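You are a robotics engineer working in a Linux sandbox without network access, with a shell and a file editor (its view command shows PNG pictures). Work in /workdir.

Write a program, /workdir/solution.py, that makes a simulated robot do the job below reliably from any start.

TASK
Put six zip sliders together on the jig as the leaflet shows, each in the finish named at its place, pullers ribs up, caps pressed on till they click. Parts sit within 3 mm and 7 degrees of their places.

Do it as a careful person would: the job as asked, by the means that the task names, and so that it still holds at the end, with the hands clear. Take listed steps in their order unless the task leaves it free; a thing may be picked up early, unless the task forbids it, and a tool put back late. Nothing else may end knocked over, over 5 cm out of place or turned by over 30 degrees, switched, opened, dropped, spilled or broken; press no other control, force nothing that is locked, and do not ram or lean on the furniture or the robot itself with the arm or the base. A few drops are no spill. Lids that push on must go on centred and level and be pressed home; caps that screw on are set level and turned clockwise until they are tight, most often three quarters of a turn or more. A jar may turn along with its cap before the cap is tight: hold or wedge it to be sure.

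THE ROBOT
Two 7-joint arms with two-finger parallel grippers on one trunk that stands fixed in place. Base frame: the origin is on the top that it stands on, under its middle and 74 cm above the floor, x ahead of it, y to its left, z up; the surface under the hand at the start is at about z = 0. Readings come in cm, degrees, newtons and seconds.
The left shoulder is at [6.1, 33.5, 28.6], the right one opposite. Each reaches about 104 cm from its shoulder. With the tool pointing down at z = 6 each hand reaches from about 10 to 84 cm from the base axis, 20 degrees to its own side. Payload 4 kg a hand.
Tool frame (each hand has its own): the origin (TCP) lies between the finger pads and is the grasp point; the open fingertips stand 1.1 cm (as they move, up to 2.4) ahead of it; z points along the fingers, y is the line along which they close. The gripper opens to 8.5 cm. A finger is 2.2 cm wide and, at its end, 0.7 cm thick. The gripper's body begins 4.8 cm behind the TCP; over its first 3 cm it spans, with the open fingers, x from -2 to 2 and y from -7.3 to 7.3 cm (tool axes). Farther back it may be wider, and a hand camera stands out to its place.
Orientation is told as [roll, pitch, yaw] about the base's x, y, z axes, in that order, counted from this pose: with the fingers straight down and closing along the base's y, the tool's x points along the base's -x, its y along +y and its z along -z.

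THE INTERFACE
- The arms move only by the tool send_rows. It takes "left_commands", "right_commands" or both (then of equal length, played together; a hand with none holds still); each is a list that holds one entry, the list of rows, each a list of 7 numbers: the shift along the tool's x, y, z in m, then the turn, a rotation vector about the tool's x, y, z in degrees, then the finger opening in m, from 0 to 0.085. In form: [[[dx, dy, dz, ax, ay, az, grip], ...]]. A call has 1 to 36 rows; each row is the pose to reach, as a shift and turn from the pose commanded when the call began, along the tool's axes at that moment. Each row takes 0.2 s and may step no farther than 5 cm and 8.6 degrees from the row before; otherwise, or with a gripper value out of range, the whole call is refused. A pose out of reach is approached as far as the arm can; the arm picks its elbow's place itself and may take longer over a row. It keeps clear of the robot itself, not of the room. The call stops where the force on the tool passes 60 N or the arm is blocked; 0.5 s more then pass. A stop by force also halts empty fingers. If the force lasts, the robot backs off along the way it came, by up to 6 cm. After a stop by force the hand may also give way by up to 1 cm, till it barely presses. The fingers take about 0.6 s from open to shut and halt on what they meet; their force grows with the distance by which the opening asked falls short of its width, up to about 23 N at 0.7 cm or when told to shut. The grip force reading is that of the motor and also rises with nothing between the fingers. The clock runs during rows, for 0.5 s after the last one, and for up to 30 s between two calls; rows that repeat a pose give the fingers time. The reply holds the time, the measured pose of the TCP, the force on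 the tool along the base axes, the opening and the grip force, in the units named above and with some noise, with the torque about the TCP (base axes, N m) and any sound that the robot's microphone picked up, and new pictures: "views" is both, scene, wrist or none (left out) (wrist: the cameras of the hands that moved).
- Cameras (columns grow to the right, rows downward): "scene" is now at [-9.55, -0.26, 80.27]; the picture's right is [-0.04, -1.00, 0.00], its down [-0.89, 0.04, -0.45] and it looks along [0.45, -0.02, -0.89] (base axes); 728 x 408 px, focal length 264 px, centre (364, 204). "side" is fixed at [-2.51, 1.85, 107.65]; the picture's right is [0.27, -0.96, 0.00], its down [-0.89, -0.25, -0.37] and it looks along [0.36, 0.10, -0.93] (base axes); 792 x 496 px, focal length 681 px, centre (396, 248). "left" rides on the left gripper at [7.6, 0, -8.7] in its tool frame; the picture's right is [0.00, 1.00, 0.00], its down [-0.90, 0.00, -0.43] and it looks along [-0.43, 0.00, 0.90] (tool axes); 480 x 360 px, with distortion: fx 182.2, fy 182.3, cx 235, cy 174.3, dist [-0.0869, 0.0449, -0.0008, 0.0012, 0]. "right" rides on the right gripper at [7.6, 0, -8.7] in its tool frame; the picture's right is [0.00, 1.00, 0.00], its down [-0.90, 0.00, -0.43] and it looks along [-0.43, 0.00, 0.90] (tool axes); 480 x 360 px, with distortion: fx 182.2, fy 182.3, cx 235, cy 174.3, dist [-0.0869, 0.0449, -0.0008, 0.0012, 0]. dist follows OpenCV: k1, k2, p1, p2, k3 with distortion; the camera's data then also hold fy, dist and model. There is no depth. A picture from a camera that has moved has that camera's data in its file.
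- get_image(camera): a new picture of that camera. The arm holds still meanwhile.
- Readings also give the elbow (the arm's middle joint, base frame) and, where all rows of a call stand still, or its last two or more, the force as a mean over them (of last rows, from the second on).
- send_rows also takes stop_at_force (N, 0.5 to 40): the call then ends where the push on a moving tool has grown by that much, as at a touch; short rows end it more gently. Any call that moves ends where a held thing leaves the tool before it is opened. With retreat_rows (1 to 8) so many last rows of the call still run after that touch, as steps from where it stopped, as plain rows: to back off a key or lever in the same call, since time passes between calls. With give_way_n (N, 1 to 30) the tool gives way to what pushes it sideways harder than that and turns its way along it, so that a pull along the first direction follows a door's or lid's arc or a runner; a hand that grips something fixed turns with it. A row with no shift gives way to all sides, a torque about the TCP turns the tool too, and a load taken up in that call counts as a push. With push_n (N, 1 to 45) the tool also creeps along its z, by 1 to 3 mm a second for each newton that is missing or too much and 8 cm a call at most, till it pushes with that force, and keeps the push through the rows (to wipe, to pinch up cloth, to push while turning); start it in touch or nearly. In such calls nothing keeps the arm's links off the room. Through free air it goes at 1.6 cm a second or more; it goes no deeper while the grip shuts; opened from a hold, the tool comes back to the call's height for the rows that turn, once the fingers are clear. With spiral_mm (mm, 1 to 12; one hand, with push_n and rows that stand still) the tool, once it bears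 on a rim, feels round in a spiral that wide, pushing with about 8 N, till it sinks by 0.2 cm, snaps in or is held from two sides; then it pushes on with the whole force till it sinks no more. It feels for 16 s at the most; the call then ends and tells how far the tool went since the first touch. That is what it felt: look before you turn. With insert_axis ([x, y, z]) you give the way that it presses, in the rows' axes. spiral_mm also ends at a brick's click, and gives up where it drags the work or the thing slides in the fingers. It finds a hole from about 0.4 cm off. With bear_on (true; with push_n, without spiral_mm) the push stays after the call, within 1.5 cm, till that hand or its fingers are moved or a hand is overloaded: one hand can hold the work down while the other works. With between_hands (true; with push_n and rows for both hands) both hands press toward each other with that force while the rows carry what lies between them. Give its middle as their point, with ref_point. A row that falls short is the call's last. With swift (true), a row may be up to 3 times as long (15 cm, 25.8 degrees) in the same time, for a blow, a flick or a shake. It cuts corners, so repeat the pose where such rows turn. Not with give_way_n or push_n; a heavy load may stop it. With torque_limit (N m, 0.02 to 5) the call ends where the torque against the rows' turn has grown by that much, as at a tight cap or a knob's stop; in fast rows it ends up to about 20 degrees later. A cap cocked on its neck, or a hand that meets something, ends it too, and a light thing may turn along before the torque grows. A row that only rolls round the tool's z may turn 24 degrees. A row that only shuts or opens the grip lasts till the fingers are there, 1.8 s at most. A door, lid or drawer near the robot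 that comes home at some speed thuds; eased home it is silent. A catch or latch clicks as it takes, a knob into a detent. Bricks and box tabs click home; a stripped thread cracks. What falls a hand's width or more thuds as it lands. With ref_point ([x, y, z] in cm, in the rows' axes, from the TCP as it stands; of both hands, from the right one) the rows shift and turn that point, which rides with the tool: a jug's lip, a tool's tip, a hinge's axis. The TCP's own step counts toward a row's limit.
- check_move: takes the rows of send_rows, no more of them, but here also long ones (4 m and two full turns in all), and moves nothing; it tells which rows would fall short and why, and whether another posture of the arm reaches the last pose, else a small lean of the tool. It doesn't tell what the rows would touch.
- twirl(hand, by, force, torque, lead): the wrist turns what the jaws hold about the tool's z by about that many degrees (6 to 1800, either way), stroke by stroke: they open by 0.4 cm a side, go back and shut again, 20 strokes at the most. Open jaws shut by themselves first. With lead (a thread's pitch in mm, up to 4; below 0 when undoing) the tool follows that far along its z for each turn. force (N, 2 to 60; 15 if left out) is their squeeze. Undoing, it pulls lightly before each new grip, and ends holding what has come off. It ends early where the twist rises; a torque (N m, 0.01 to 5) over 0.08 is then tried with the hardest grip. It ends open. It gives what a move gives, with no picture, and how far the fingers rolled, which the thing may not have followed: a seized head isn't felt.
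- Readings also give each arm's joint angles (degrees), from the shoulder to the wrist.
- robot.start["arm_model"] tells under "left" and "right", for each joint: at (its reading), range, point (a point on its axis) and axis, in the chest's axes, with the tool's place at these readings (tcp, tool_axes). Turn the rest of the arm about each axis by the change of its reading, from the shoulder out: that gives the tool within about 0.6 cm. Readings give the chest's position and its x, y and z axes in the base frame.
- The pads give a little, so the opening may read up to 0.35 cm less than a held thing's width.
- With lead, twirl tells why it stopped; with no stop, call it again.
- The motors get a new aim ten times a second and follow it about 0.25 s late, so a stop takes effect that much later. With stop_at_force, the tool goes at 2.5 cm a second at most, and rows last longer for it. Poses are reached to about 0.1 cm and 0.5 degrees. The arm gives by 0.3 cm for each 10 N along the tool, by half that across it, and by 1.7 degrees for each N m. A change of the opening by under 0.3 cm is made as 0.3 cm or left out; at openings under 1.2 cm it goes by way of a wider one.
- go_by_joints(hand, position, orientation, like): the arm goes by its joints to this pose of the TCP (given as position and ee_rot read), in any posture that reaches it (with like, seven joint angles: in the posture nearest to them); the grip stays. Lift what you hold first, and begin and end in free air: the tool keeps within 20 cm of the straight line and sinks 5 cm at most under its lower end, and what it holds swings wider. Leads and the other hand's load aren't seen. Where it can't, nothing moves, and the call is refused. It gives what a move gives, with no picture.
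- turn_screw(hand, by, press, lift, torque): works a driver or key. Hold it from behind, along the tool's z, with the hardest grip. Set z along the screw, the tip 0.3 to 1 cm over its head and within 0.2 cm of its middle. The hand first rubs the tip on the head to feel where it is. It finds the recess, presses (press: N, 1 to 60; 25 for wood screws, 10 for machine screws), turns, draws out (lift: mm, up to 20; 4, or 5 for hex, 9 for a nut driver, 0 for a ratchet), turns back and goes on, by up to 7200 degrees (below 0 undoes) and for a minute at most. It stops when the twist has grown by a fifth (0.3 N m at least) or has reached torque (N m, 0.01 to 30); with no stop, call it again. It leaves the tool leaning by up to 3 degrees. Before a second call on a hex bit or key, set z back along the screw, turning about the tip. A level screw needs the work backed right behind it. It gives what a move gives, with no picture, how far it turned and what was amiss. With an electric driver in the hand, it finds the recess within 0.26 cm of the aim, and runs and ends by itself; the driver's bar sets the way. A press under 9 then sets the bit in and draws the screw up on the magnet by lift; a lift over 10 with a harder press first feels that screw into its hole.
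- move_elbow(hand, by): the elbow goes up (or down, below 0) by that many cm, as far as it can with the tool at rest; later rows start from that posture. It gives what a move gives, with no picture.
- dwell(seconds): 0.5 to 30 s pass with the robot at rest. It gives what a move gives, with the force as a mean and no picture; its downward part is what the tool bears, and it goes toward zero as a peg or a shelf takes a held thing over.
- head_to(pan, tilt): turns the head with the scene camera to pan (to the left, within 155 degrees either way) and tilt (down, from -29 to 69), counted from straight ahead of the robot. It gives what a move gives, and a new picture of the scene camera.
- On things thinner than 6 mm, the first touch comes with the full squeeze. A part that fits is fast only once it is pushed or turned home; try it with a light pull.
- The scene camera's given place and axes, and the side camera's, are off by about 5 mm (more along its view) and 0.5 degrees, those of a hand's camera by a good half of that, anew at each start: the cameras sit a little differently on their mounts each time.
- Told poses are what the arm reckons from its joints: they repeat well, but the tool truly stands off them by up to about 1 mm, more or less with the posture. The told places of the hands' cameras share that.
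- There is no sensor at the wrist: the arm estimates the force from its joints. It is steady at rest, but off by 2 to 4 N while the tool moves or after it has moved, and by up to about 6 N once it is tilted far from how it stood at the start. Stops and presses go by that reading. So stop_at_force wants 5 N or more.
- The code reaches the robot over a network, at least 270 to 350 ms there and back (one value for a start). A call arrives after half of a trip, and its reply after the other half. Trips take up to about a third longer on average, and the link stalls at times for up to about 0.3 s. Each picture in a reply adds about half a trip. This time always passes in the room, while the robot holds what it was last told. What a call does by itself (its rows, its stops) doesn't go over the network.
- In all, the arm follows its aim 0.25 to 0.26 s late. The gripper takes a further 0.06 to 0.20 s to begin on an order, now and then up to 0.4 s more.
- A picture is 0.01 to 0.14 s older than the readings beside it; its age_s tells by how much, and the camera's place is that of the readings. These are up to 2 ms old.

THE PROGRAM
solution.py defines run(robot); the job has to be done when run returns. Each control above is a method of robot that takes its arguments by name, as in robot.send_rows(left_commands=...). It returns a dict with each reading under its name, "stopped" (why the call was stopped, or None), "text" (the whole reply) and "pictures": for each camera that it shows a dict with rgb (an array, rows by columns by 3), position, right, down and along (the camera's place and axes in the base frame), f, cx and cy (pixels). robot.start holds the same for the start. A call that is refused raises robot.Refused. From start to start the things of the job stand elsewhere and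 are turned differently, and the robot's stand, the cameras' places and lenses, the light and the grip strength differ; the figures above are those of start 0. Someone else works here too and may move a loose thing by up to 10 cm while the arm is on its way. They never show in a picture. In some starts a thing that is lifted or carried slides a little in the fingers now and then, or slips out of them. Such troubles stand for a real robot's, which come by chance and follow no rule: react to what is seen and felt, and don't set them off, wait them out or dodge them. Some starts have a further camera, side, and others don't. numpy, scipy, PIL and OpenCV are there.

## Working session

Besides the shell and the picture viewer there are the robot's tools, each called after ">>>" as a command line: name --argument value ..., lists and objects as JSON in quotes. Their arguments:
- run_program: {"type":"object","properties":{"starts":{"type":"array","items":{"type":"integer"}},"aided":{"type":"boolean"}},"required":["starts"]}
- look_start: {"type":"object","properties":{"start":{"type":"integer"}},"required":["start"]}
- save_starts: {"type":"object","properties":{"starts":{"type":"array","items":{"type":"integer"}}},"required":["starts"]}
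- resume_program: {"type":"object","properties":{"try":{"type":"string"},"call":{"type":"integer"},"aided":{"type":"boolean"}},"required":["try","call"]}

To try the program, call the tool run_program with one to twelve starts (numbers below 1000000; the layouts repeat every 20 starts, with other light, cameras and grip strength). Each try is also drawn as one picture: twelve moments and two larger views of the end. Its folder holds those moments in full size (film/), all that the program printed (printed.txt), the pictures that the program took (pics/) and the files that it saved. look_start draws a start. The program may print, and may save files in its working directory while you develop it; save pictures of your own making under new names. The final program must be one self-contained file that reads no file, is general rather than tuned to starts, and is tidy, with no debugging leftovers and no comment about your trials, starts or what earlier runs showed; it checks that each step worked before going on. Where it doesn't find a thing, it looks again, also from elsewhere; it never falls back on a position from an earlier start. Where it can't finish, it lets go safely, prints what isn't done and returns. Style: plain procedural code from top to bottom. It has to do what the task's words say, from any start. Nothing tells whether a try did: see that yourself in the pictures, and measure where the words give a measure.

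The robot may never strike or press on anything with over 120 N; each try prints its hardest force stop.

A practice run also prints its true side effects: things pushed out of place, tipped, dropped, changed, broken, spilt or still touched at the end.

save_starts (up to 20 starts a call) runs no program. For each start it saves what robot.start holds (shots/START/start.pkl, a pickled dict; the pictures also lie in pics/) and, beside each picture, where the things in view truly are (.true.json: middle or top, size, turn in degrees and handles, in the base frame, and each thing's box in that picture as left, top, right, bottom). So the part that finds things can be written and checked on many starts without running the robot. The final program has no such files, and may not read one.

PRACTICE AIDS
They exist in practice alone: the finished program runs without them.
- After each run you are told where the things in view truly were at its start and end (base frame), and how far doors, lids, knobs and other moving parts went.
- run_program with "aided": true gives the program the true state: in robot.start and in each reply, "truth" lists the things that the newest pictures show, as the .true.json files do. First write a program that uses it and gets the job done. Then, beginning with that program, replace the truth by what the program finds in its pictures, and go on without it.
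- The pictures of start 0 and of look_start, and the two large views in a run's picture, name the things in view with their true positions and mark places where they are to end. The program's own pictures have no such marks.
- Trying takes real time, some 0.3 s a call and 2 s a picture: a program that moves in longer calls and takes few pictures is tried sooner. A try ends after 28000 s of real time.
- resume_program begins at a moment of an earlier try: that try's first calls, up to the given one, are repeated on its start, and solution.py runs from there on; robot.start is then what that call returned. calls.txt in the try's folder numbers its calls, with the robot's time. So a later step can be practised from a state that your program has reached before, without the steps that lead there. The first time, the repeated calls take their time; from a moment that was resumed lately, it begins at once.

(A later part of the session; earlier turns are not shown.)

```bash
cd /workdir && ls && wc -l src/*.py && cat src/a_head.py src/b_see.py
```

```text
__pycache__
bench.pkl
bench2.pkl
bm0.py
bm1.py
bm2.py
bm3.py
bm4.py
build.py
cal_body.py
cal_jig.py
cal_post.py
cal_pul.py
dev.py
dev2.py
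devlog.py
dv.py
e0.py
e1.py
e10.py
e11.py
e12.py
e2.py
e3.py
e4.py
e5.py
e6.py
e7.py
e8.py
e9.py
ed.py
geo.py
ident.pkl
jigfit.pkl
jigs.pkl
lib0.py
lv.py
m1.py
m2.py
mkres.py
mont.py
mounts.pkl
partpos.pkl
pics
runs
shots
solution.py
src
src_v1
src_v2
start0
t1.py
t10.py
t11.py
t12.py
t13.py
t14.py
t15.py
t16.py
t17.py
t18.py
t19.py
t2.py
t20.py
t21.py
t22.py
t3.py
t4.py
t5.py
t6.py
t7.py
t8.py
t9.py
truth.py
v
x1.py
x2.py
  177 src/a_head.py
  143 src/b_see.py
   75 src/c_find.py
  293 src/d_parts.py
  231 src/e_move.py
   93 src/f_stock.py
  199 src/g_plan.py
  349 src/h_work.py
   93 src/z_run.py
 1653 total
"""Puts six zip sliders together on the jig, in the order that the leaflet shows.

Lengths are in cm and angles in degrees. A pose is a 4 x 4 matrix in the base frame.
The jig's frame lies on its plate, at the holders' stops, with x along the holders.
The board's frame is where the jig's was at first; the plate can slide on the board.
A part's frame lies on its underside, with x the way it points on the jig.
"""
import math
from contextlib import suppress
from itertools import permutations, product
from types import SimpleNamespace

import cv2
import numpy as np
from scipy import ndimage
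from scipy.spatial.transform import Rotation

HANDS = ("left", "right")
DOWN = np.diag([-1.0, 1.0, -1.0])
CAMERA_AT = np.array([7.6, 0.0, -8.7])
CAMERA_AXES = np.array([[0.0, 1.0, 0.0], [-0.9031, 0.0, -0.4294], [-0.4294, 0.0, 0.9031]]).T

BOARD_TOP, RAIL_TOP, PLATE_TOP = 0.9, 1.8, 1.9
BOARD = (-11.75, 17.2, -32.95, 32.95)
PLATE = (-8.95, 4.35, -17.05, 17.05)
RAILS = [(x - 0.28, x + 0.28, -14.9, 14.9) for x in (10.45, 13.85)]
HOLDER_YS = 5.6 * (2.5 - np.arange(6))
KINDS = ("body", "puller", "cap")
SEAT = {"body": (-1.75, 0.0, 0.0), "puller": (0.875, 0.0, 1.1), "cap": (-1.99, 0.0, 1.1)}
LANE_X, RACK_X = -5.6, 11.9
CELL = 0.05
TIME_ALLOWED = 2500


# ---------------------------------------------------------------- geometry

def frame(position=(0, 0, 0), axes=np.eye(3)):
    pose = np.eye(4)
    pose[:3, :3], pose[:3, 3] = axes, position
    return pose


def turn(x=0.0, y=0.0, z=0.0):
    return Rotation.from_rotvec([x, y, z], degrees=True).as_matrix()


def apply(pose, points):
    return np.asarray(points, float) @ pose[:3, :3].T + pose[:3, 3]


def undo(pose, points):
    return (np.asarray(points, float) - pose[:3, 3]) @ pose[:3, :3]


def apply_all(poses, points):
    return poses[:, None, :3, 3] + points @ poses[:, :3, :3].transpose(0, 2, 1)


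def shifted(pose, x=0.0, y=0.0, z=0.0):
    return frame((x, y, z)) @ pose


def unit(vectors):
    return vectors / np.maximum(np.linalg.norm(vectors, axis=-1, keepdims=True), 1e-9)


def wrap(angle):
    return (angle + 180.0) % 360.0 - 180.0


def heading(vector):
    return np.degrees(np.arctan2(vector[1], vector[0]))


def angle_between(a, b):
    return np.degrees(np.arccos(np.clip(np.dot(unit(np.asarray(a)), unit(np.asarray(b))), -1, 1)))


def apart(a, b):
    """Distance between two points, seen from above."""
    return np.hypot(a[0] - b[0], a[1] - b[1])


def box_corners(xs, ys, zs):
    return np.array(list(product(xs, ys, zs)), float)


# ---------------------------------------------------------------- shapes

def rect(x0, x1, y0, y1):
    return np.array([(x0, y0), (x1, y0), (x1, y1), (x0, y1)], float)


def mirrored(half):
    half = np.array(half, float)
    return np.vstack([half * (1, -1), half[::-1]])


def along_line(a, b, spacing):
    count = max(1, round(np.linalg.norm(b - a) / spacing))
    return a + (np.arange(count)[:, None] + 0.5) / count * (b - a)


def inside(shape, points):
    cells = ((points - shape.low) / CELL).astype(int)
    return shape.filled.take(np.ravel_multi_index(tuple(np.moveaxis(cells, -1, 0)), shape.filled.shape, mode="clip"))


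def solid(slabs, spacing=0.2):
    """A shape made of slabs (bottom, top, outline, holes...): its voxels and points along its edges."""
    blocks = [np.array([(x, y, z) for x, y in outline for z in (z0, z1)]) for z0, z1, outline, *_ in slabs]
    corners = np.vstack(blocks)
    low, high = corners.min(0), corners.max(0)
    shape = SimpleNamespace(low=low - 4 * CELL, middle=(low + high) / 2, size=high - low, blocks=blocks)
    shape.filled = np.zeros(np.ceil(shape.size / CELL + 8).astype(int), bool)
    edges = []
    for z0, z1, *rings in slabs:
        layer = np.zeros(4 * np.array(shape.filled.shape[:2]), np.uint8)
        cv2.fillPoly(layer, [np.round((ring - shape.low[:2])[:, ::-1] / CELL * 4).astype(np.int32) for ring in rings], 1)
        first, last = np.round((np.array([z0, z1]) - shape.low[2]) / CELL).astype(int)
        shape.filled[layer[2::4, 2::4] > 0, first:last] = True
        for ring in rings:
            for before, a, b in zip(np.roll(ring, 1, 0), ring, np.roll(ring, -1, 0)):
                edges += [(np.append(a, z), np.append(b, z)) for z in (z0, z1)]
                if angle_between(a - before, b - a) > 60:
                    edges.append((np.append(a, z0), np.append(a, z1)))
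    points, tangents = [], []
    for a, b in edges:
        line, tangent = along_line(a, b, spacing), unit(b - a)
        across = np.array([1.0, 0, 0]) if tangent[2] else np.cross(tangent, (0, 0, 1))
        around = [0.06 * (i * across + j * np.cross(tangent, across)) for i, j in product((-1, 1), repeat=2)]
        real = inside(shape, line[:, None] + around).sum(1) % 2 == 1
        points += list(line[real])
        tangents += [(b - a) / len(line)] * real.sum()
    shape.points, shape.tangents = np.array(points), np.array(tangents)
    return shape


def holder_slabs(y):
    return [(0.33, 0.77, rect(-2.25, 0.0, y - 0.6, y + 0.6)), (0.0, 0.77, rect(0.0, 2.2, y - 0.74, y + 0.74)),
            (0.0, 1.1, rect(2.2, 3.6, y - 1.2, y + 1.2)),
            (1.1, 1.55, rect(2.2, 3.6, y - 1.2, y - 1.0)), (1.1, 1.55, rect(2.2, 3.6, y + 1.0, y + 1.2))]


BODY_OUTLINE = mirrored([(-1.7, 0.68), (-1.3, 1.04), (-0.9, 1.17), (-0.5, 1.12), (-0.1, 1.0), (0.3, 0.87), (1.7, 0.86)])
PULLER_OUTLINE = mirrored([(-3.0, 0.85), (2.4, 0.85), (2.75, 0.77), (3.0, 0.46)])
PULLER_WINDOW = rect(-2.73, -1.6, -0.595, 0.595)
CAP_OUTLINE = rect(-1.03, 1.03, -0.44, 0.44)
SHAPES = {
    "body": solid([(0.0, 0.27, BODY_OUTLINE), (0.84, 1.1, BODY_OUTLINE), (0.27, 0.84, rect(-1.62, -0.7, -0.31, 0.31)),
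                   (0.27, 0.84, rect(0.31, 1.7, 0.72, 0.86)), (0.27, 0.84, rect(0.31, 1.7, -0.86, -0.72)),
                   (1.1, 1.6, rect(-1.08, -0.56, -0.245, 0.245)), (1.1, 1.6, rect(0.085, 0.605, -0.245, 0.245))]),
    "puller": solid([(0.0, 0.28, PULLER_OUTLINE, PULLER_WINDOW, rect(2.33, 2.56, -0.34, 0.34))]),
    "cap": solid([(0.65, 0.83, CAP_OUTLINE), (0.41, 0.65, CAP_OUTLINE, rect(-0.86, 0.86, -0.27, 0.27))]
                 + [(0.0, 0.41, rect(*xs, *ys)) for xs in ((-1.03, -0.31), (0.31, 1.03)) for ys in ((-0.44, -0.27), (0.27, 0.44))]
                 + [(0.0, 0.41, rect(*xs, -0.3, 0.3)) for xs in ((-1.03, -0.86), (0.86, 1.03))], 0.15),
}
HOLDERS = solid([slab for y in (-5.6, 0, 5.6) for slab in holder_slabs(y)], 0.25)
JIG = solid([(-1.0, 0.0, rect(*PLATE))] + [slab for y in HOLDER_YS for slab in holder_slabs(y)], 0.35)


def tip_depth(opening):
    """How far the fingertips stand ahead of the TCP."""
    return np.sqrt(5.7 ** 2 - (opening / 2 - 0.63) ** 2) - 3.285


def wire(paths, spacing):
    """A shape that is only lines, and hides nothing."""
    lines = [along_line(a, b, spacing) for path in map(np.array, paths) for a, b in zip(path, path[1:])]
    return SimpleNamespace(points=np.vstack(lines), tangents=np.vstack([np.gradient(line, axis=0) for line in lines]),
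                           middle=np.zeros(3), low=np.zeros(3), filled=np.zeros((1, 1, 1), bool))


OPEN_PADS = wire([np.array(path) * (1, side, 1) for side in (1, -1) for path in (
    [(-1.09, 4.26, -1.4), (-1.09, 4.26, 1.08), (0.85, 4.26, 1.08), (0.85, 5.07, 1.08), (0.85, 5.07, 0.4)],
    [(0.85, 4.56, 1.08), (0.85, 4.56, -2.41), (0.85, 5.07, -2.41)])], 0.15)
LEAFLET = wire([[(23.3, -21, 5.7), (19.2, -21, -1.2), (19.2, 21, -1.2), (23.3, 21, 5.7)]], 0.4)


# ---------------------------------------------------------------- pictures

CONTRASTS = np.array([[40, 40, 40], [185, -185, 0], [120, 120, -240]], np.float32)


def project(view, points):
    local = undo(view.pose, points)
    return local[..., :2] / np.maximum(local[..., 2:], 0.5) * view.focal + view.centre


def paint(view, mask, points, value):
    """Fills the outline that these points have in the picture."""
    hull = cv2.convexHull(np.round(8 * project(view, points)).astype(np.int32))
    cv2.fillConvexPoly(mask, hull, value, shift=3)


def sample(image, pixels):
    pixels = pixels.astype(np.float32)
    values = cv2.remap(image, pixels.reshape(-1, pixels.shape[-2], 2), None, cv2.INTER_LINEAR)
    return values.reshape(pixels.shape[:-1] + image.shape[2:])


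def gradients(image):
    return [cv2.Scharr(image, -1, dx, 1 - dx) / 32 for dx in (1, 0)]


def make_view(picture, tool, mount, opening):
    """A hand camera's picture without distortion, with its gradients and the part that the hand leaves free."""
    view = SimpleNamespace(pose=tool @ mount, focal=picture["f"], centre=np.array([picture["cx"], picture["cy"]]))
    lens = np.array([[picture["f"], 0, picture["cx"]], [0, picture["fy"], picture["cy"]], [0, 0, 1]])
    straight = lens.copy()
    straight[1, 1] = picture["f"]
    size = picture["rgb"].shape[1::-1]
    source = cv2.initUndistortRectifyMap(lens, np.array(picture["dist"]), None, straight, size, cv2.CV_32FC2)[0]
    view.rgb = cv2.remap(picture["rgb"], source, None, cv2.INTER_CUBIC, borderMode=cv2.BORDER_REPLICATE)
    view.grey = cv2.GaussianBlur(view.rgb.mean(2, dtype=np.float32), (0, 0), 0.7)
    view.du, view.dv = gradients(cv2.GaussianBlur(np.log(view.rgb + np.float32(20)) @ CONTRASTS.T, (0, 0), 0.7))
    view.grain = 1.0 + 1.8 * np.median(np.linalg.norm(view.du, axis=2))
    view.free = ((source > 3) & (source < np.array(size) - 4)).all(2).astype(np.float32)
    tip, half = tip_depth(opening), opening / 2
    blocks = [box_corners((-3.9, 3.9), (-7.5, 7.5), (-9.5, -7.0)), box_corners((-2.1, 2.1), (-7.5, 7.5), (-7.0, -4.6))]
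    for side in (-1, 1):
        blocks += [box_corners((-1.2, 1.2), (side * (half - 0.1), side * (half + 0.9)), (tip - 3.9, tip + 0.1)),
                   box_corners((-1.0, 1.0), (side * (half + 0.7), side * (half + 1.7)), (tip - 3.9, tip - 0.6)),
                   np.vstack([box_corners((-1.6, 1.6), (side * half, side * (half + 3.4)), [tip - 3.2]),
                              box_corners((-2.1, 2.1), (side * 0.4, side * 7.6), [-5.5])])]
    for block in blocks:
        paint(view, view.free, apply(tool, block), 0)
    return view


# ---------------------------------------------------------------- fitting shapes to pictures

def in_sight(shape, pose, view, hides, anywhere=False):
    """The edge points of a shape that a view shows, with what each one counts for."""
    points, eye = apply(pose, shape.points), view.pose[:3, 3]
    pixels = project(view, points)
    free = np.flatnonzero((sample(view.free, pixels) > 0.9) | anywhere)
    toward = unit(eye - points[free])[:, None] * np.geomspace(0.12, 4.0, 22)[:, None]
    local = toward @ pose[:3, :3]
    clear = ~inside(shape, shape.points[free, None] + local).any(1)
    clear[clear] = ~hides(points[free[clear], None] + toward[clear])
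    seen = free[clear]
    outline = ~inside(shape, shape.points[seen, None] - local[clear, 1:]).any(1)
    strokes = project(view, points[seen] + shape.tangents[seen] @ pose[:3, :3].T) - pixels[seen]
    lengths, ways = np.linalg.norm(strokes, axis=1), unit(strokes)
    normals = ways[:, ::-1] * (1, -1)
    along, across, parallel = (a.astype(np.float32) @ b.T.astype(np.float32) for a, b in ((ways, pixels[seen]), (normals, pixels[seen]), (ways, ways)))
    along = 1 - np.abs(along - along.diagonal()[:, None]) / np.maximum(lengths, 0.1).astype(np.float32)
    across = 1 - np.square((across - across.diagonal()[:, None]) / 2.1)
    crowd = (np.maximum(along, 0) * np.maximum(across, 0) * np.square(np.square(parallel))).sum(1)
    return SimpleNamespace(seen=seen, weights=lengths / np.maximum(crowd, 1), outline=outline, normals=normals)


def nearest_edges(view, pixels, normals, reach):
    """For each point, the offset along its normal of the picture's best edge, and how good that edge is (0 to 1)."""
    offsets = np.arange(-2.4 * reach - 0.6, 2.4 * reach + 0.9, 0.6)
    spots = pixels[:, None] + offsets[:, None] * normals[:, None]
    aside = normals[:, None, ::-1] * (2, -2)
    du, dv = (sum(sample(image, spots + k * aside) for k in (-1, 0, 1)) / 3 for image in (view.du, view.dv))
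    nu, nv = normals[:, 0, None, None], normals[:, 1, None, None]
    across, along = np.linalg.norm(du * nu + dv * nv, axis=2), np.linalg.norm(du * nv - dv * nu, axis=2)
    left, mid, right = across[:, :-2], across[:, 1:-1], across[:, 2:]
    where = offsets[1:-1] + 0.3 * np.clip((right - left) / np.maximum(2 * mid - left - right, 1e-6), -1, 1)
    strength = np.maximum(mid - 1.3 * along[:, 1:-1], 0) * (mid >= left) * (mid >= right)
    merit = strength / (strength + view.grain) * np.exp(-0.5 * (where / reach) ** 2)
    best = np.arange(len(merit)), merit.argmax(1)
    return where[best], merit[best]


def motion(arms):
    """How points move with a shift (cm) and a turn (degrees) about the place that their arms start from."""
    spins = np.radians(np.cross(np.eye(3), arms[:, None])).transpose(0, 2, 1)
    return np.concatenate([np.broadcast_to(np.eye(3), spins.shape), spins], axis=2)


def fit(shape, pose, views, slack, hides, reaches=(3.0, 2.0, 1.4, 1.0, 0.8), floor=None):
    """Moves a shape till its edges lie on those of the pictures.

    slack: how far it may go along and about the base's axes. floor: heights that it has to rest on.
    Gives its pose, a score to compare with other fits, and for each view the share of its outline that was found.
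    """
    stiffness, moved = np.diag(1 / np.square(slack)), np.zeros(6)
    for reach in reaches:
        sights = [(view, in_sight(shape, pose, view, hides)) for view in views]
        for _ in range(2):
            middle = apply(pose, shape.middle)
            matrix, pull = stiffness.copy(), -stiffness @ moved
            for view, sight in sights:
                if len(sight.seen):
                    points = apply(pose, shape.points[sight.seen])
                    pixels = project(view, points)
                    offsets, merit = nearest_edges(view, pixels, sight.normals, reach)
                    slope = np.column_stack([sight.normals, -((pixels - view.centre) * sight.normals).sum(1) / view.focal])
                    slope = slope @ view.pose[:3, :3].T * view.focal / undo(view.pose, points)[:, 2:]
                    rows = np.einsum("ni,nij->nj", slope, motion(points - middle))
                    weighted = rows.T * sight.weights * merit ** 2 * 0.5 / reach
                    matrix, pull = matrix + weighted @ rows, pull + weighted @ offsets
            if floor:
                points = apply(pose, shape.points)
                gaps = points[:, 2] - floor(points)
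                row = motion(points[[gaps.argmin()]] - middle)[0, 2]
                matrix, pull = matrix + 60 * np.outer(row, row), pull - 60 * row * np.clip(gaps.min(), -0.3, 0.3)
            step = np.linalg.solve(matrix, pull)
            pose = frame(middle + step[:3], turn(*step[3:])) @ frame(-middle) @ pose
            moved += step
    score, shares = 0.0, []
    for view in views:
        sight = in_sight(shape, pose, view, hides)
        if not sight.outline.any():
            shares.append(0.0)
            continue
        merit = nearest_edges(view, project(view, apply(pose, shape.points[sight.seen])), sight.normals, 0.9)[1]
        scale = np.linalg.norm(apply(pose, shape.middle) - view.pose[:3, 3]) / view.focal
        score += scale * sight.weights @ (merit - np.where(sight.outline, 0.3, 0.2))
        shares.append(np.average(merit[sight.outline], weights=sight.weights[sight.outline] + 1e-6))
    return SimpleNamespace(pose=pose, score=score, shares=shares)


def nothing(rays):
    return np.zeros(len(rays), bool)
```

```bash
cd /workdir && cat src/c_find.py src/d_parts.py
```

```text
# ---------------------------------------------------------------- the camera, the jig and its labels

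def find_mount(pictures):
    """Where a camera truly sits on its hand, from the open pads in its pictures."""
    views = [make_view(picture, np.eye(4), frame(CAMERA_AT, CAMERA_AXES), 8.5) for picture in pictures]
    for view in views:
        view.free[:] = 1
    fits = [fit(OPEN_PADS, frame(start), views, (0.5, 0.5, 0.5, 0.01, 0.01, 0.01), nothing, (3, 2, 1.2, 0.8))
            for start in product((-0.5, -0.17, 0.17, 0.5), (-0.4, 0, 0.4), (-0.4, 0, 0.4))]
    return frame(CAMERA_AT - max(fits, key=lambda found: found.score).pose[:3, 3], CAMERA_AXES)


def grid(xs, ys, z):
    return np.stack(np.broadcast_arrays(xs[:, None], ys, z), axis=-1)


def overhead(views, images, masks, points):
    """The weighted mean of what the views show at these points, and the weight behind it."""
    total, weight = 0.0, 0.0
    for view, image, mask in zip(views, images, masks):
        pixels = project(view, points)
        sight = view.pose[:3, 3] - points
        share = (sample(mask, pixels) > 0.9) * (sight[..., 2] / np.linalg.norm(sight, axis=-1)) ** 3
        total, weight = total + share * sample(image, pixels), weight + share
    return (total / np.maximum(weight, 1e-6)).astype(np.float32), weight


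def fit_jig(pose, views):
    return fit(JIG, pose, views, (1, 1, 0.001, 0.001, 0.001, 2), nothing)


def find_jig(views):
    """The jig's pose, from its blue plate and its holders; None if it isn't seen."""
    points = grid(np.arange(8, 64, 0.2), np.arange(-55, 55, 0.2), PLATE_TOP)
    blues = [np.log((view.rgb[..., 2] + np.float32(8)) / (view.rgb[..., 0] + np.float32(8))) for view in views]
    blue = overhead(views, blues, [view.free for view in views], points)[0]
    plate = cv2.morphologyEx((blue > np.percentile(blue, (50, 97)).mean()).astype(np.uint8), cv2.MORPH_OPEN, np.ones((5, 5)))
    outlines = cv2.findContours(plate, cv2.RETR_EXTERNAL, cv2.CHAIN_APPROX_SIMPLE)[0]
    if not outlines:
        return None
    corners = cv2.boxPoints(cv2.minAreaRect(max(outlines, key=cv2.contourArea)))[:, ::-1] * 0.2 + points[0, 0, :2]
    short = min(corners[1] - corners[0], corners[2] - corners[1], key=np.linalg.norm)
    pose = frame((*corners.mean(0), PLATE_TOP), turn(z=heading(short * np.sign(short[0])))) @ frame((-np.mean(PLATE[:2]), 0, 0))
    views = [view for view in views if apart(view.pose[:3, 3], pose[:3, 3]) < 32]
    found = max((fit_jig(shifted(pose, x, y), views) for x in (-0.5, 0, 0.5) for y in (-1, 0, 1)), key=lambda found: found.score)
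    return found.pose if max(found.shares, default=0) > 0.5 else None


def find_leaflet(jig, views):
    """The leaflet's pose: it stands behind the board, but not always in the middle."""
    fits = [fit(LEAFLET, jig @ frame((0, y, 0)), views, (0.5, 0.5, 0.001, 0.001, 0.001, 0.1), nothing, (3, 1.5)) for y in np.arange(-14, 14, 0.5)]
    return max(fits, key=lambda found: found.score).pose


def standard(patch):
    """Lettering cut to its bounds, at one size, with mean 0 and length 1."""
    rows, columns = np.flatnonzero(patch.mean(1) > 0.3 * patch.mean(1).max()), np.flatnonzero(patch.max(0) > 0.45 * patch.max())
    patch = cv2.resize(patch[rows[0]:rows[-1] + 1, columns[0]:columns[-1] + 1], (72, 16), interpolation=cv2.INTER_AREA)
    patch = cv2.GaussianBlur(patch, (0, 0), 1.0)
    return unit((patch - cv2.GaussianBlur(patch, (0, 0), 4.0)).ravel())


def read_label(jig, views, y):
    """The finish named in front of the holder at y."""
    points = apply(jig, grid(np.arange(-7.2, -8.8, -0.04), y + np.arange(2.7, -2.7, -0.04), 0.0))
    patch = overhead(views, [view.grey for view in views], [view.free for view in views], points)[0]
    seen = standard(np.maximum(patch - np.median(patch), 0))
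    likeness = {}
    for word in ("gold", "silver", "black"):
        canvas = cv2.putText(np.zeros((90, 330), np.uint8), word.upper(), (10, 70), cv2.FONT_HERSHEY_SIMPLEX, 2.4, 255, 9)
        likeness[word] = seen @ standard(canvas.astype(np.float32))
    print(y, {k: round(float(v), 2) for k, v in likeness.items()})  #dev
    return max(likeness, key=likeness.get)


# ---------------------------------------------------------------- finding the loose parts

PAD = 100
SEARCH_RADIUS = {"body": 2.1, "puller": 3.2, "cap": 1.6}
SURE_SCORE = {"body": 3.6, "puller": 4.2, "cap": 1.8}
STEADY_LIES = {"body": [turn(x=by) @ turn(z=nose) for by, nose in ((0, 0), (90, -6.8), (-90, 6.8), (151, 0), (180, 0), (209, 0))],
               "puller": [np.eye(3)], "cap": [turn(x=by) for by in (0, 90, -90, 180)]}
COMPASS = np.array([turn(z=way)[:2, 0] for way in range(0, 360, 45)])
LEANS = [turn(*(by * way)) for by in (17, 33) for way in COMPASS]
LEANING_LIES = {"body": LEANS, "cap": LEANS + [turn(x=by) for by in (-120, -60, 60, 120)],
                "puller": [turn(y=by) for by in (-20, -10, 10, 20)] + [turn(x=by) for by in (-30, 30)]}


def cells_of(job, points):
    """The cells of the height maps, a millimetre each, under these points."""
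    cells = ((undo(job.board, points)[..., :2] + (30, 70)) * 10).astype(int)
    return np.clip(cells[..., 0], 0, 699), np.clip(cells[..., 1], 0, 1399)


def middle_of(part):
    return apply(part.pose, SHAPES[part.kind].middle)


def heap(job, ground, blocks):
    """A height map with these blocks added."""
    height = ground.copy()
    for block in sorted(blocks, key=lambda block: block[:, 2].max()):
        cv2.fillConvexPoly(height, cv2.convexHull(np.column_stack(cells_of(job, block)[::-1]).astype(np.int32)), block[:, 2].max())
    return np.maximum(height, ground)


def height_map(job, parts):
    """The ground with the holders and these parts on it."""
    return heap(job, job.ground, [apply(job.jig, block) for block in JIG.blocks[1:]]
                + [apply(part.pose, block) for part in parts for block in SHAPES[part.kind].blocks])


def note_supports(job):
    """Notes the ground (the table, the board, the rack and the plate) and all that a loose part can rest on."""
    slabs = [(job.board, BOARD, BOARD_TOP), (job.jig, PLATE, PLATE_TOP)] + [(job.board, rail, RAIL_TOP) for rail in RAILS]
    job.ground = heap(job, np.zeros((700, 1400)), [apply(pose, box_corners(np.add(sides[:2], (0.05, -0.05)), np.add(sides[2:], (0.05, -0.05)), [top - PLATE_TOP]))
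                                                   for pose, sides, top in slabs])
    job.rest = cv2.erode(height_map(job, [part for part in job.parts if part.seated]), np.ones((3, 3)))


def note_jig(job, pose):
    """Notes that the jig has slid to a new pose, with all that is on its holders."""
    change, job.jig = pose @ np.linalg.inv(job.jig), pose
    print("JIG MOVED", np.round(undo(job.board, pose[:3, 3]), 2), round(heading(pose[:, 0]), 1))  #dev
    for place in job.places:
        place.holder, place.hand = change @ place.holder, None
        for part in place.parts.values():
            part.pose = change @ part.pose
    note_supports(job)


def cover(job, place, but=None):
    """A test of which lines of sight near a place run into the ground, the jig or another known part."""
    others = [(SHAPES[part.kind], part.pose) for part in job.parts if part is not but and apart(middle_of(part), place) < 6]

    def hides(rays):
        hidden = rays[..., 2] < job.ground[cells_of(job, rays)] - 0.2
        for shape, pose in others + [(JIG, job.jig)]:
            hidden[:, 2:] |= inside(shape, undo(pose, rays[:, 2:]))
        return hidden.any(1)
    return hides


def corner_strength(view, points, seen):
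    """How strong the picture's edges are in their weakest direction, around these points of a level grid."""
    colour = np.log(cv2.GaussianBlur(sample(view.rgb, project(view, points)), (0, 0), 0.6) + np.float32(20))
    du, dv = gradients(colour - 0.5 * colour.mean(2, keepdims=True))
    damping = seen[..., None] / np.sqrt(np.sqrt((du ** 2 + dv ** 2).sum(2, keepdims=True)) + 0.03)
    uu, vv, uv = (cv2.GaussianBlur((a * b * damping ** 2).sum(2), (0, 0), 3.0) for a, b in ((du, du), (dv, dv), (du, dv)))
    return (uu + vv) / 2 - np.hypot((uu - vv) / 2, uv)


def find_spots(job, views):
    """Places where a loose part may lie, each with its strength, the strongest first."""
    points = apply(job.board, grid(np.arange(-24, 26, 0.2), np.arange(-52, 52, 0.2), 1.3 - PLATE_TOP))
    on_jig = [box_corners((-2.5, 3.8), (y - 1.3, y + 1.3), (0, 1.6)) for y in HOLDER_YS] + [box_corners((PLATE[0], -7.4), PLATE[2:], [0])]
    on_jig += [box_corners((PLATE[1] - 0.3, PLATE[1]), (side * 16.7, side * PLATE[3]), (-1, 0)) for side in (-1, 1)]
    leaflet = [box_corners((18.6, 45), (-23, 23), (-PLATE_TOP, -PLATE_TOP + 0.1)),
               np.vstack([box_corners([18.6], (-22, 22), [-PLATE_TOP]), box_corners([32], (-22, 22), (-PLATE_TOP, 23))])]
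    known = [apply(job.jig, block) for block in on_jig] + [apply(job.leaflet, block) for block in leaflet]
    total, weight = np.zeros((2, *points.shape[:2]))
    for view in views:
        mask, sight = view.free.copy(), view.pose[:3, 3] - points
        for block in known:
            if (undo(view.pose, block)[:, 2] > 0.5).any():
                paint(view, mask, block, 0)
        seen = cv2.erode(sample(mask, project(view, points)), np.ones((5, 5))) > 0.9
        share = (sight[..., 2] / np.linalg.norm(sight, axis=-1)) ** 4
        total = total + share * corner_strength(view, points, seen)
        weight = weight + share * cv2.GaussianBlur(seen.astype(float), (0, 0), 3.0)
    strength = total / np.maximum(weight, 0.3)
    strength = cv2.GaussianBlur(strength - ndimage.percentile_filter(strength, 30, (71, 1)), (0, 0), 3.5)
    peaks = (strength == ndimage.maximum_filter(strength, 7)) & (strength > 0.003) & (points[..., 0] > 9)
    for shoulder in job.shoulder.values():
        peaks &= apart(np.moveaxis(points, -1, 0), shoulder) > 6.5
    return sorted(zip(strength[peaks], points[peaks]), key=lambda spot: -spot[0])


def edge_maps(view):
    """For twelve directions, how good an edge (0 to 1) lies at or beside each pixel."""
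    maps = []
    uu, vv, uv = ((a * b).sum(2) for a, b in ((view.du, view.du), (view.dv, view.dv), (view.du, view.dv)))
    for way in np.radians(np.arange(0, 180, 15)).tolist():
        across = np.maximum((uu + vv) / 2 + (uu - vv) / 2 * math.cos(2 * way) + uv * math.sin(2 * way), 0)
        strength = np.maximum(np.sqrt(across) - 1.2 * np.sqrt(np.maximum(uu + vv - across, 0)), 0)
        maps.append(cv2.GaussianBlur(strength / (strength + 2.6 * float(view.grain)), (0, 0), 0.8))
    return np.pad(np.where(view.free > 0, maps, 0.25) - 0.25, ((0, 0), (PAD, PAD), (PAD, PAD))).astype(np.float32)


def search(job, kind, place, views, lies, leaning=False):
    """Lays a part on the ground around a place, in each lie and at each yaw; gives the poses that suit best first."""
    shape = SHAPES[kind]
    steps = np.arange(-1, 1.001, 0.16 / SEARCH_RADIUS[kind]) * SEARCH_RADIUS[kind]
    spots = (grid(steps, steps, 0.0) + (place[0], place[1], 0)).reshape(-1, 3)
    rows, columns = cells_of(job, spots)
    for view in views:
        if not hasattr(view, "edges"):
            view.edges = edge_maps(view)
    found = []
    for lie, yaw in product(lies, np.arange(0, 180 if kind == "cap" else 360, 6 if kind == "puller" else 10)):
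        axes = turn(z=yaw) @ lie
        arms = (shape.points - shape.middle) @ axes.T
        under = arms[(shape.points[:, 2] < 0.01) | (arms[:, 2] < arms[:, 2].min() + 0.1)][::2]
        reach = np.round(10 * under @ job.board[:3, :3]).astype(int)
        ground = job.rest.take((rows * 1400 + columns)[:, None] + reach[:, 0] * 1400 + reach[:, 1], mode="clip")
        spots[:, 2] = (ground - under[:, 2]).max(1)
        touches = ground - under[:, 2] > spots[:, 2:] - 0.25
        steady = (touches.astype(np.float32) @ (under[:, :2] @ COMPASS.T > -0.3).astype(np.float32)).all(1)
        if leaning:
            steady &= np.where(touches, ground, 0).max(1) > np.where(touches, ground, 9).min(1) + 0.2
        if not steady.any():
            continue
        centres = spots[steady]
        centre, score = centres[np.argmin(np.linalg.norm(centres[:, :2] - place[:2], axis=1))], 0.0
        for view in views:
            sight = in_sight(shape, frame(centre - axes @ shape.middle, axes), view, nothing, anywhere=True)
            _, height, width = view.edges.shape
            origins = np.round(np.clip(project(view, centres), -20, (width - 2 * PAD + 20, height - 2 * PAD + 20)) + PAD)
            offsets = np.round(project(view, centre + arms[sight.seen]) - project(view, centre))
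            ways = np.round(heading(sight.normals.T) / 15) % 12
            index = (origins @ (1, width)).astype(int)[:, None] + (offsets @ (1, width) + ways * width * height).astype(int)
            score = score + view.edges.take(index, mode="clip") @ (sight.weights * np.where(sight.outline, 1.0, 0.6))
        found.append((score.max(), frame(centres[score.argmax()] - axes @ shape.middle, axes)))
    return [pose for _, pose in sorted(found, key=lambda pair: -pair[0])]


def near_a_step(job, kind, pose):
    shape = SHAPES[kind]
    return np.ptp(job.rest[cells_of(job, apply(pose, shape.middle + 1.3 * (shape.points - shape.middle)))]) > 0.2


def borne(job, kind, pose):
    """Whether the ground touches a part all round its middle."""
    points = apply(pose, SHAPES[kind].points)
    gaps = points[:, 2] - job.rest[cells_of(job, points)]
    arms = points[gaps < 0.22] - apply(pose, SHAPES[kind].middle)
    return (arms[:, :2] @ COMPASS.T > -0.35).any(0).all()


def hollow_shade(pose, views):
    """How much darker (0 to 1) the pictures are where a cap in this pose would show its hollow."""
    cap, shades = SHAPES["cap"], []
    hollow = box_corners(np.arange(-0.7, 0.71, 0.1), (-0.12, 0, 0.12), (0.15, 0.28))
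    skin = box_corners(np.arange(-0.8, 0.81, 0.1), (-0.2, 0, 0.2), (0.3, 0.5, 0.7))
    for view in views:
        toward = unit(undo(pose, view.pose[:3, 3]) - cap.middle) * np.arange(0.05, 1.3, 0.05)[:, None]
        bare = hollow[~inside(cap, hollow[:, None] + toward).any(1)]
        walled = skin[inside(cap, skin[:, None] + toward).sum(1) > 1]
        if len(bare) > 5 and len(walled) > 5:
            dark, light = (np.median(sample(view.grey, project(view, apply(pose, points)))) + 5 for points in (bare, walled))
            shades.append(1 - dark / light)
    return np.clip(np.mean(shades), 0, 1) if shades else 0.0


def settle(job, kind, pose, views, but=None):
    """Fits a part that lies about so: in the nearest steady lie, or leaning where there is something to lean on."""
    shape = SHAPES[kind]
    middle = apply(pose, shape.middle)
    hides = cover(job, middle, but)
    fits = []
    if near_a_step(job, kind, pose):
        fits.append(fit(shape, pose, views, (0.5, 0.5, 0.3, 8, 8, 8), hides, floor=lambda points: job.rest[cells_of(job, points)]))
        fits[0].flat, pose = False, fits[0].pose
        fits[0].score -= (0.16 if borne(job, kind, pose) else 0.3) * abs(fits[0].score)
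        middle = apply(pose, shape.middle)
    lie = min(STEADY_LIES[kind], key=lambda lie: angle_between(lie[2], pose[2, :3]))
    if not fits or angle_between(lie[2], pose[2, :3]) < 14:
        axes = turn(z=heading((pose[:3, :3] @ lie.T)[:, 0])) @ lie
        pose = frame(middle - axes @ shape.middle, axes)
        points = apply(pose, shape.middle + 0.85 * (shape.points - shape.middle))
        pose[2, 3] += job.rest[cells_of(job, points)].max() - apply(pose, shape.points)[:, 2].min()
        fits.append(fit(shape, pose, views, (0.5, 0.5, 0.02, 0.001, 0.001, 8), hides))
        fits[-1].flat = lie is STEADY_LIES[kind][0]
    found = max(fits, key=lambda found: found.score)
    tilt = angle_between(found.pose[:3, 2], (0, 0, 1))
    if kind == "cap" and tilt > 55:
        found.score *= 0.92 + 0.7 * hollow_shade(found.pose, views)
    found.kind, found.score = kind, found.score / len(views) * (1.0 if tilt < 55 else 0.96 if tilt < 125 else 0.85)
    return found


def colour_of(found, views):
    """How yellow a part looks, and how bright beside the rest of the picture."""
    shape = SHAPES[found.kind]
    cells = shape.low + (np.argwhere(shape.filled[::3, ::3, ::3]) * 3 + 0.5) * CELL
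    points = apply(found.pose, shape.middle + 0.75 * (cells - shape.middle))
    looks = []
    for view in views:
        pixels = project(view, points)
        pixels = pixels[sample(view.free, pixels) > 0.9]
        if len(pixels) > 10:
            colours = np.log(sample(view.rgb, pixels) + 4.0)
            looks.append((np.median(colours[:, 0] - colours[:, 2]),
                          np.percentile(colours.mean(1), 30) - np.log(np.median(view.grey[view.free > 0]) + 4.0)))
    return np.mean(looks, axis=0) if looks else (0, 0)


def rated(found, views):
    """Notes a fit's finish, and how sure it is that a part is there: from 1 on there is little doubt."""
    yellow, bright = colour_of(found, views)
    found.colour = yellow, bright  #dev
    found.finish = "gold" if yellow > 0.62 else "silver" if bright > -0.42 else "black"
    off_colour = np.clip(min(abs(yellow) - 0.18, 0.9 - yellow), 0, 0.5)
    edges = min(found.score / SURE_SCORE[found.kind] / (0.85 if found.finish == "black" else 1), (np.mean(found.shares) - 0.22) / 0.17)
    found.trust = edges * (1 - 1.5 * off_colour)
    return found


def overlaps(job, found, but):
    shape = SHAPES[found.kind]
    core = apply(found.pose, shape.middle + 0.7 * (shape.points - shape.middle))
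    for part in job.parts:
        if part is not but and apart(middle_of(part), core[0]) < 7:
            other = SHAPES[part.kind]
            if (np.abs(undo(part.pose, core) - other.middle) < 0.42 * other.size).all(1).mean() > 0.25:
                return True
    return False


def seat_of(place, kind):
    """Where a part belongs: by the holder for a body, by the body for the others."""
    if kind == "body":
        return place.holder @ frame(SEAT[kind])
    body = place.parts["body"].pose
    x, y, _ = undo(place.holder, apply(body, np.subtract(SEAT["cap"], SEAT["body"])))
    if kind == "cap":
        return frame(apply(place.holder, (x, y, SEAT["cap"][2])), body[:3, :3])
    return place.holder @ frame((x, y, 0), turn(z=heading((4.9, -y)))) @ frame(np.subtract(SEAT[kind], (SEAT["cap"][0], 0, 0)))


def fit_at_seat(job, place, kind, views, but):
    """The best fit for a part at or near its seat."""
    seat = seat_of(place, kind)
    hides = cover(job, seat[:3, 3], but)
    if kind == "body":
        starts, slack = [(x, 0, 0) for x in (0, -0.4, -0.8, -1.3, -1.8, -2.3)], (0.3, 0.2, 0.001, 0.001, 0.001, 3)
    else:
        starts, slack = [(0, 0, 0), (0, 0, 0.5), (0.35, 0, 0.4), (-0.35, 0, 0.4), (0, 0.4, 0.3), (0, -0.4, 0.3)], (0.3, 0.3, 0.2, 2, 3, 5)
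    found = max((fit(SHAPES[kind], seat @ frame(start), views, slack, hides) for start in starts), key=lambda found: found.score)
    found.kind, found.score, found.flat = kind, found.score / len(views), angle_between(found.pose[:3, 2], (0, 0, 1)) < 8
    log_seat(job, place, found)  #dev
    return rated(found, views)


def identify(job, spot, views, kinds, but=None):
    """The part that best explains what the views show around a spot; None if none does."""
    def fits_for(kind, lies, count, leaning=False):
        poses = search(job, kind, spot, views, lies, leaning)[:count]
        return [rated(settle(job, kind, pose, views, but), views) for pose in poses]

    def best_of(fits):
        fits = [found for found in fits if found.trust > 0.6 and not overlaps(job, found, but)]
        return max(fits, key=lambda found: (found.trust >= 1, found.score), default=None)

    if len(views) < 2:
        return None
    fits = [found for kind in kinds for found in fits_for(kind, STEADY_LIES[kind][:1], 4)]
    fits += [fit_at_seat(job, place, kind, views, but) for place in job.places for kind in kinds
             if len(place.parts) == KINDS.index(kind) and apart(seat_of(place, kind)[:3, 3], spot) < 2.5]
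    best = best_of(fits)
    if best and best.flat and np.mean(best.shares) > 0.58:
        kinds = [best.kind] if best.kind == "cap" or (best.kind == "body" and near_a_step(job, "body", best.pose)) else []
    for kind in kinds:
        fits += [found for lie in STEADY_LIES[kind][1:] for found in fits_for(kind, [lie], 2)]
        fits += fits_for(kind, LEANING_LIES[kind], 8, True)
    return best_of(fits)
```

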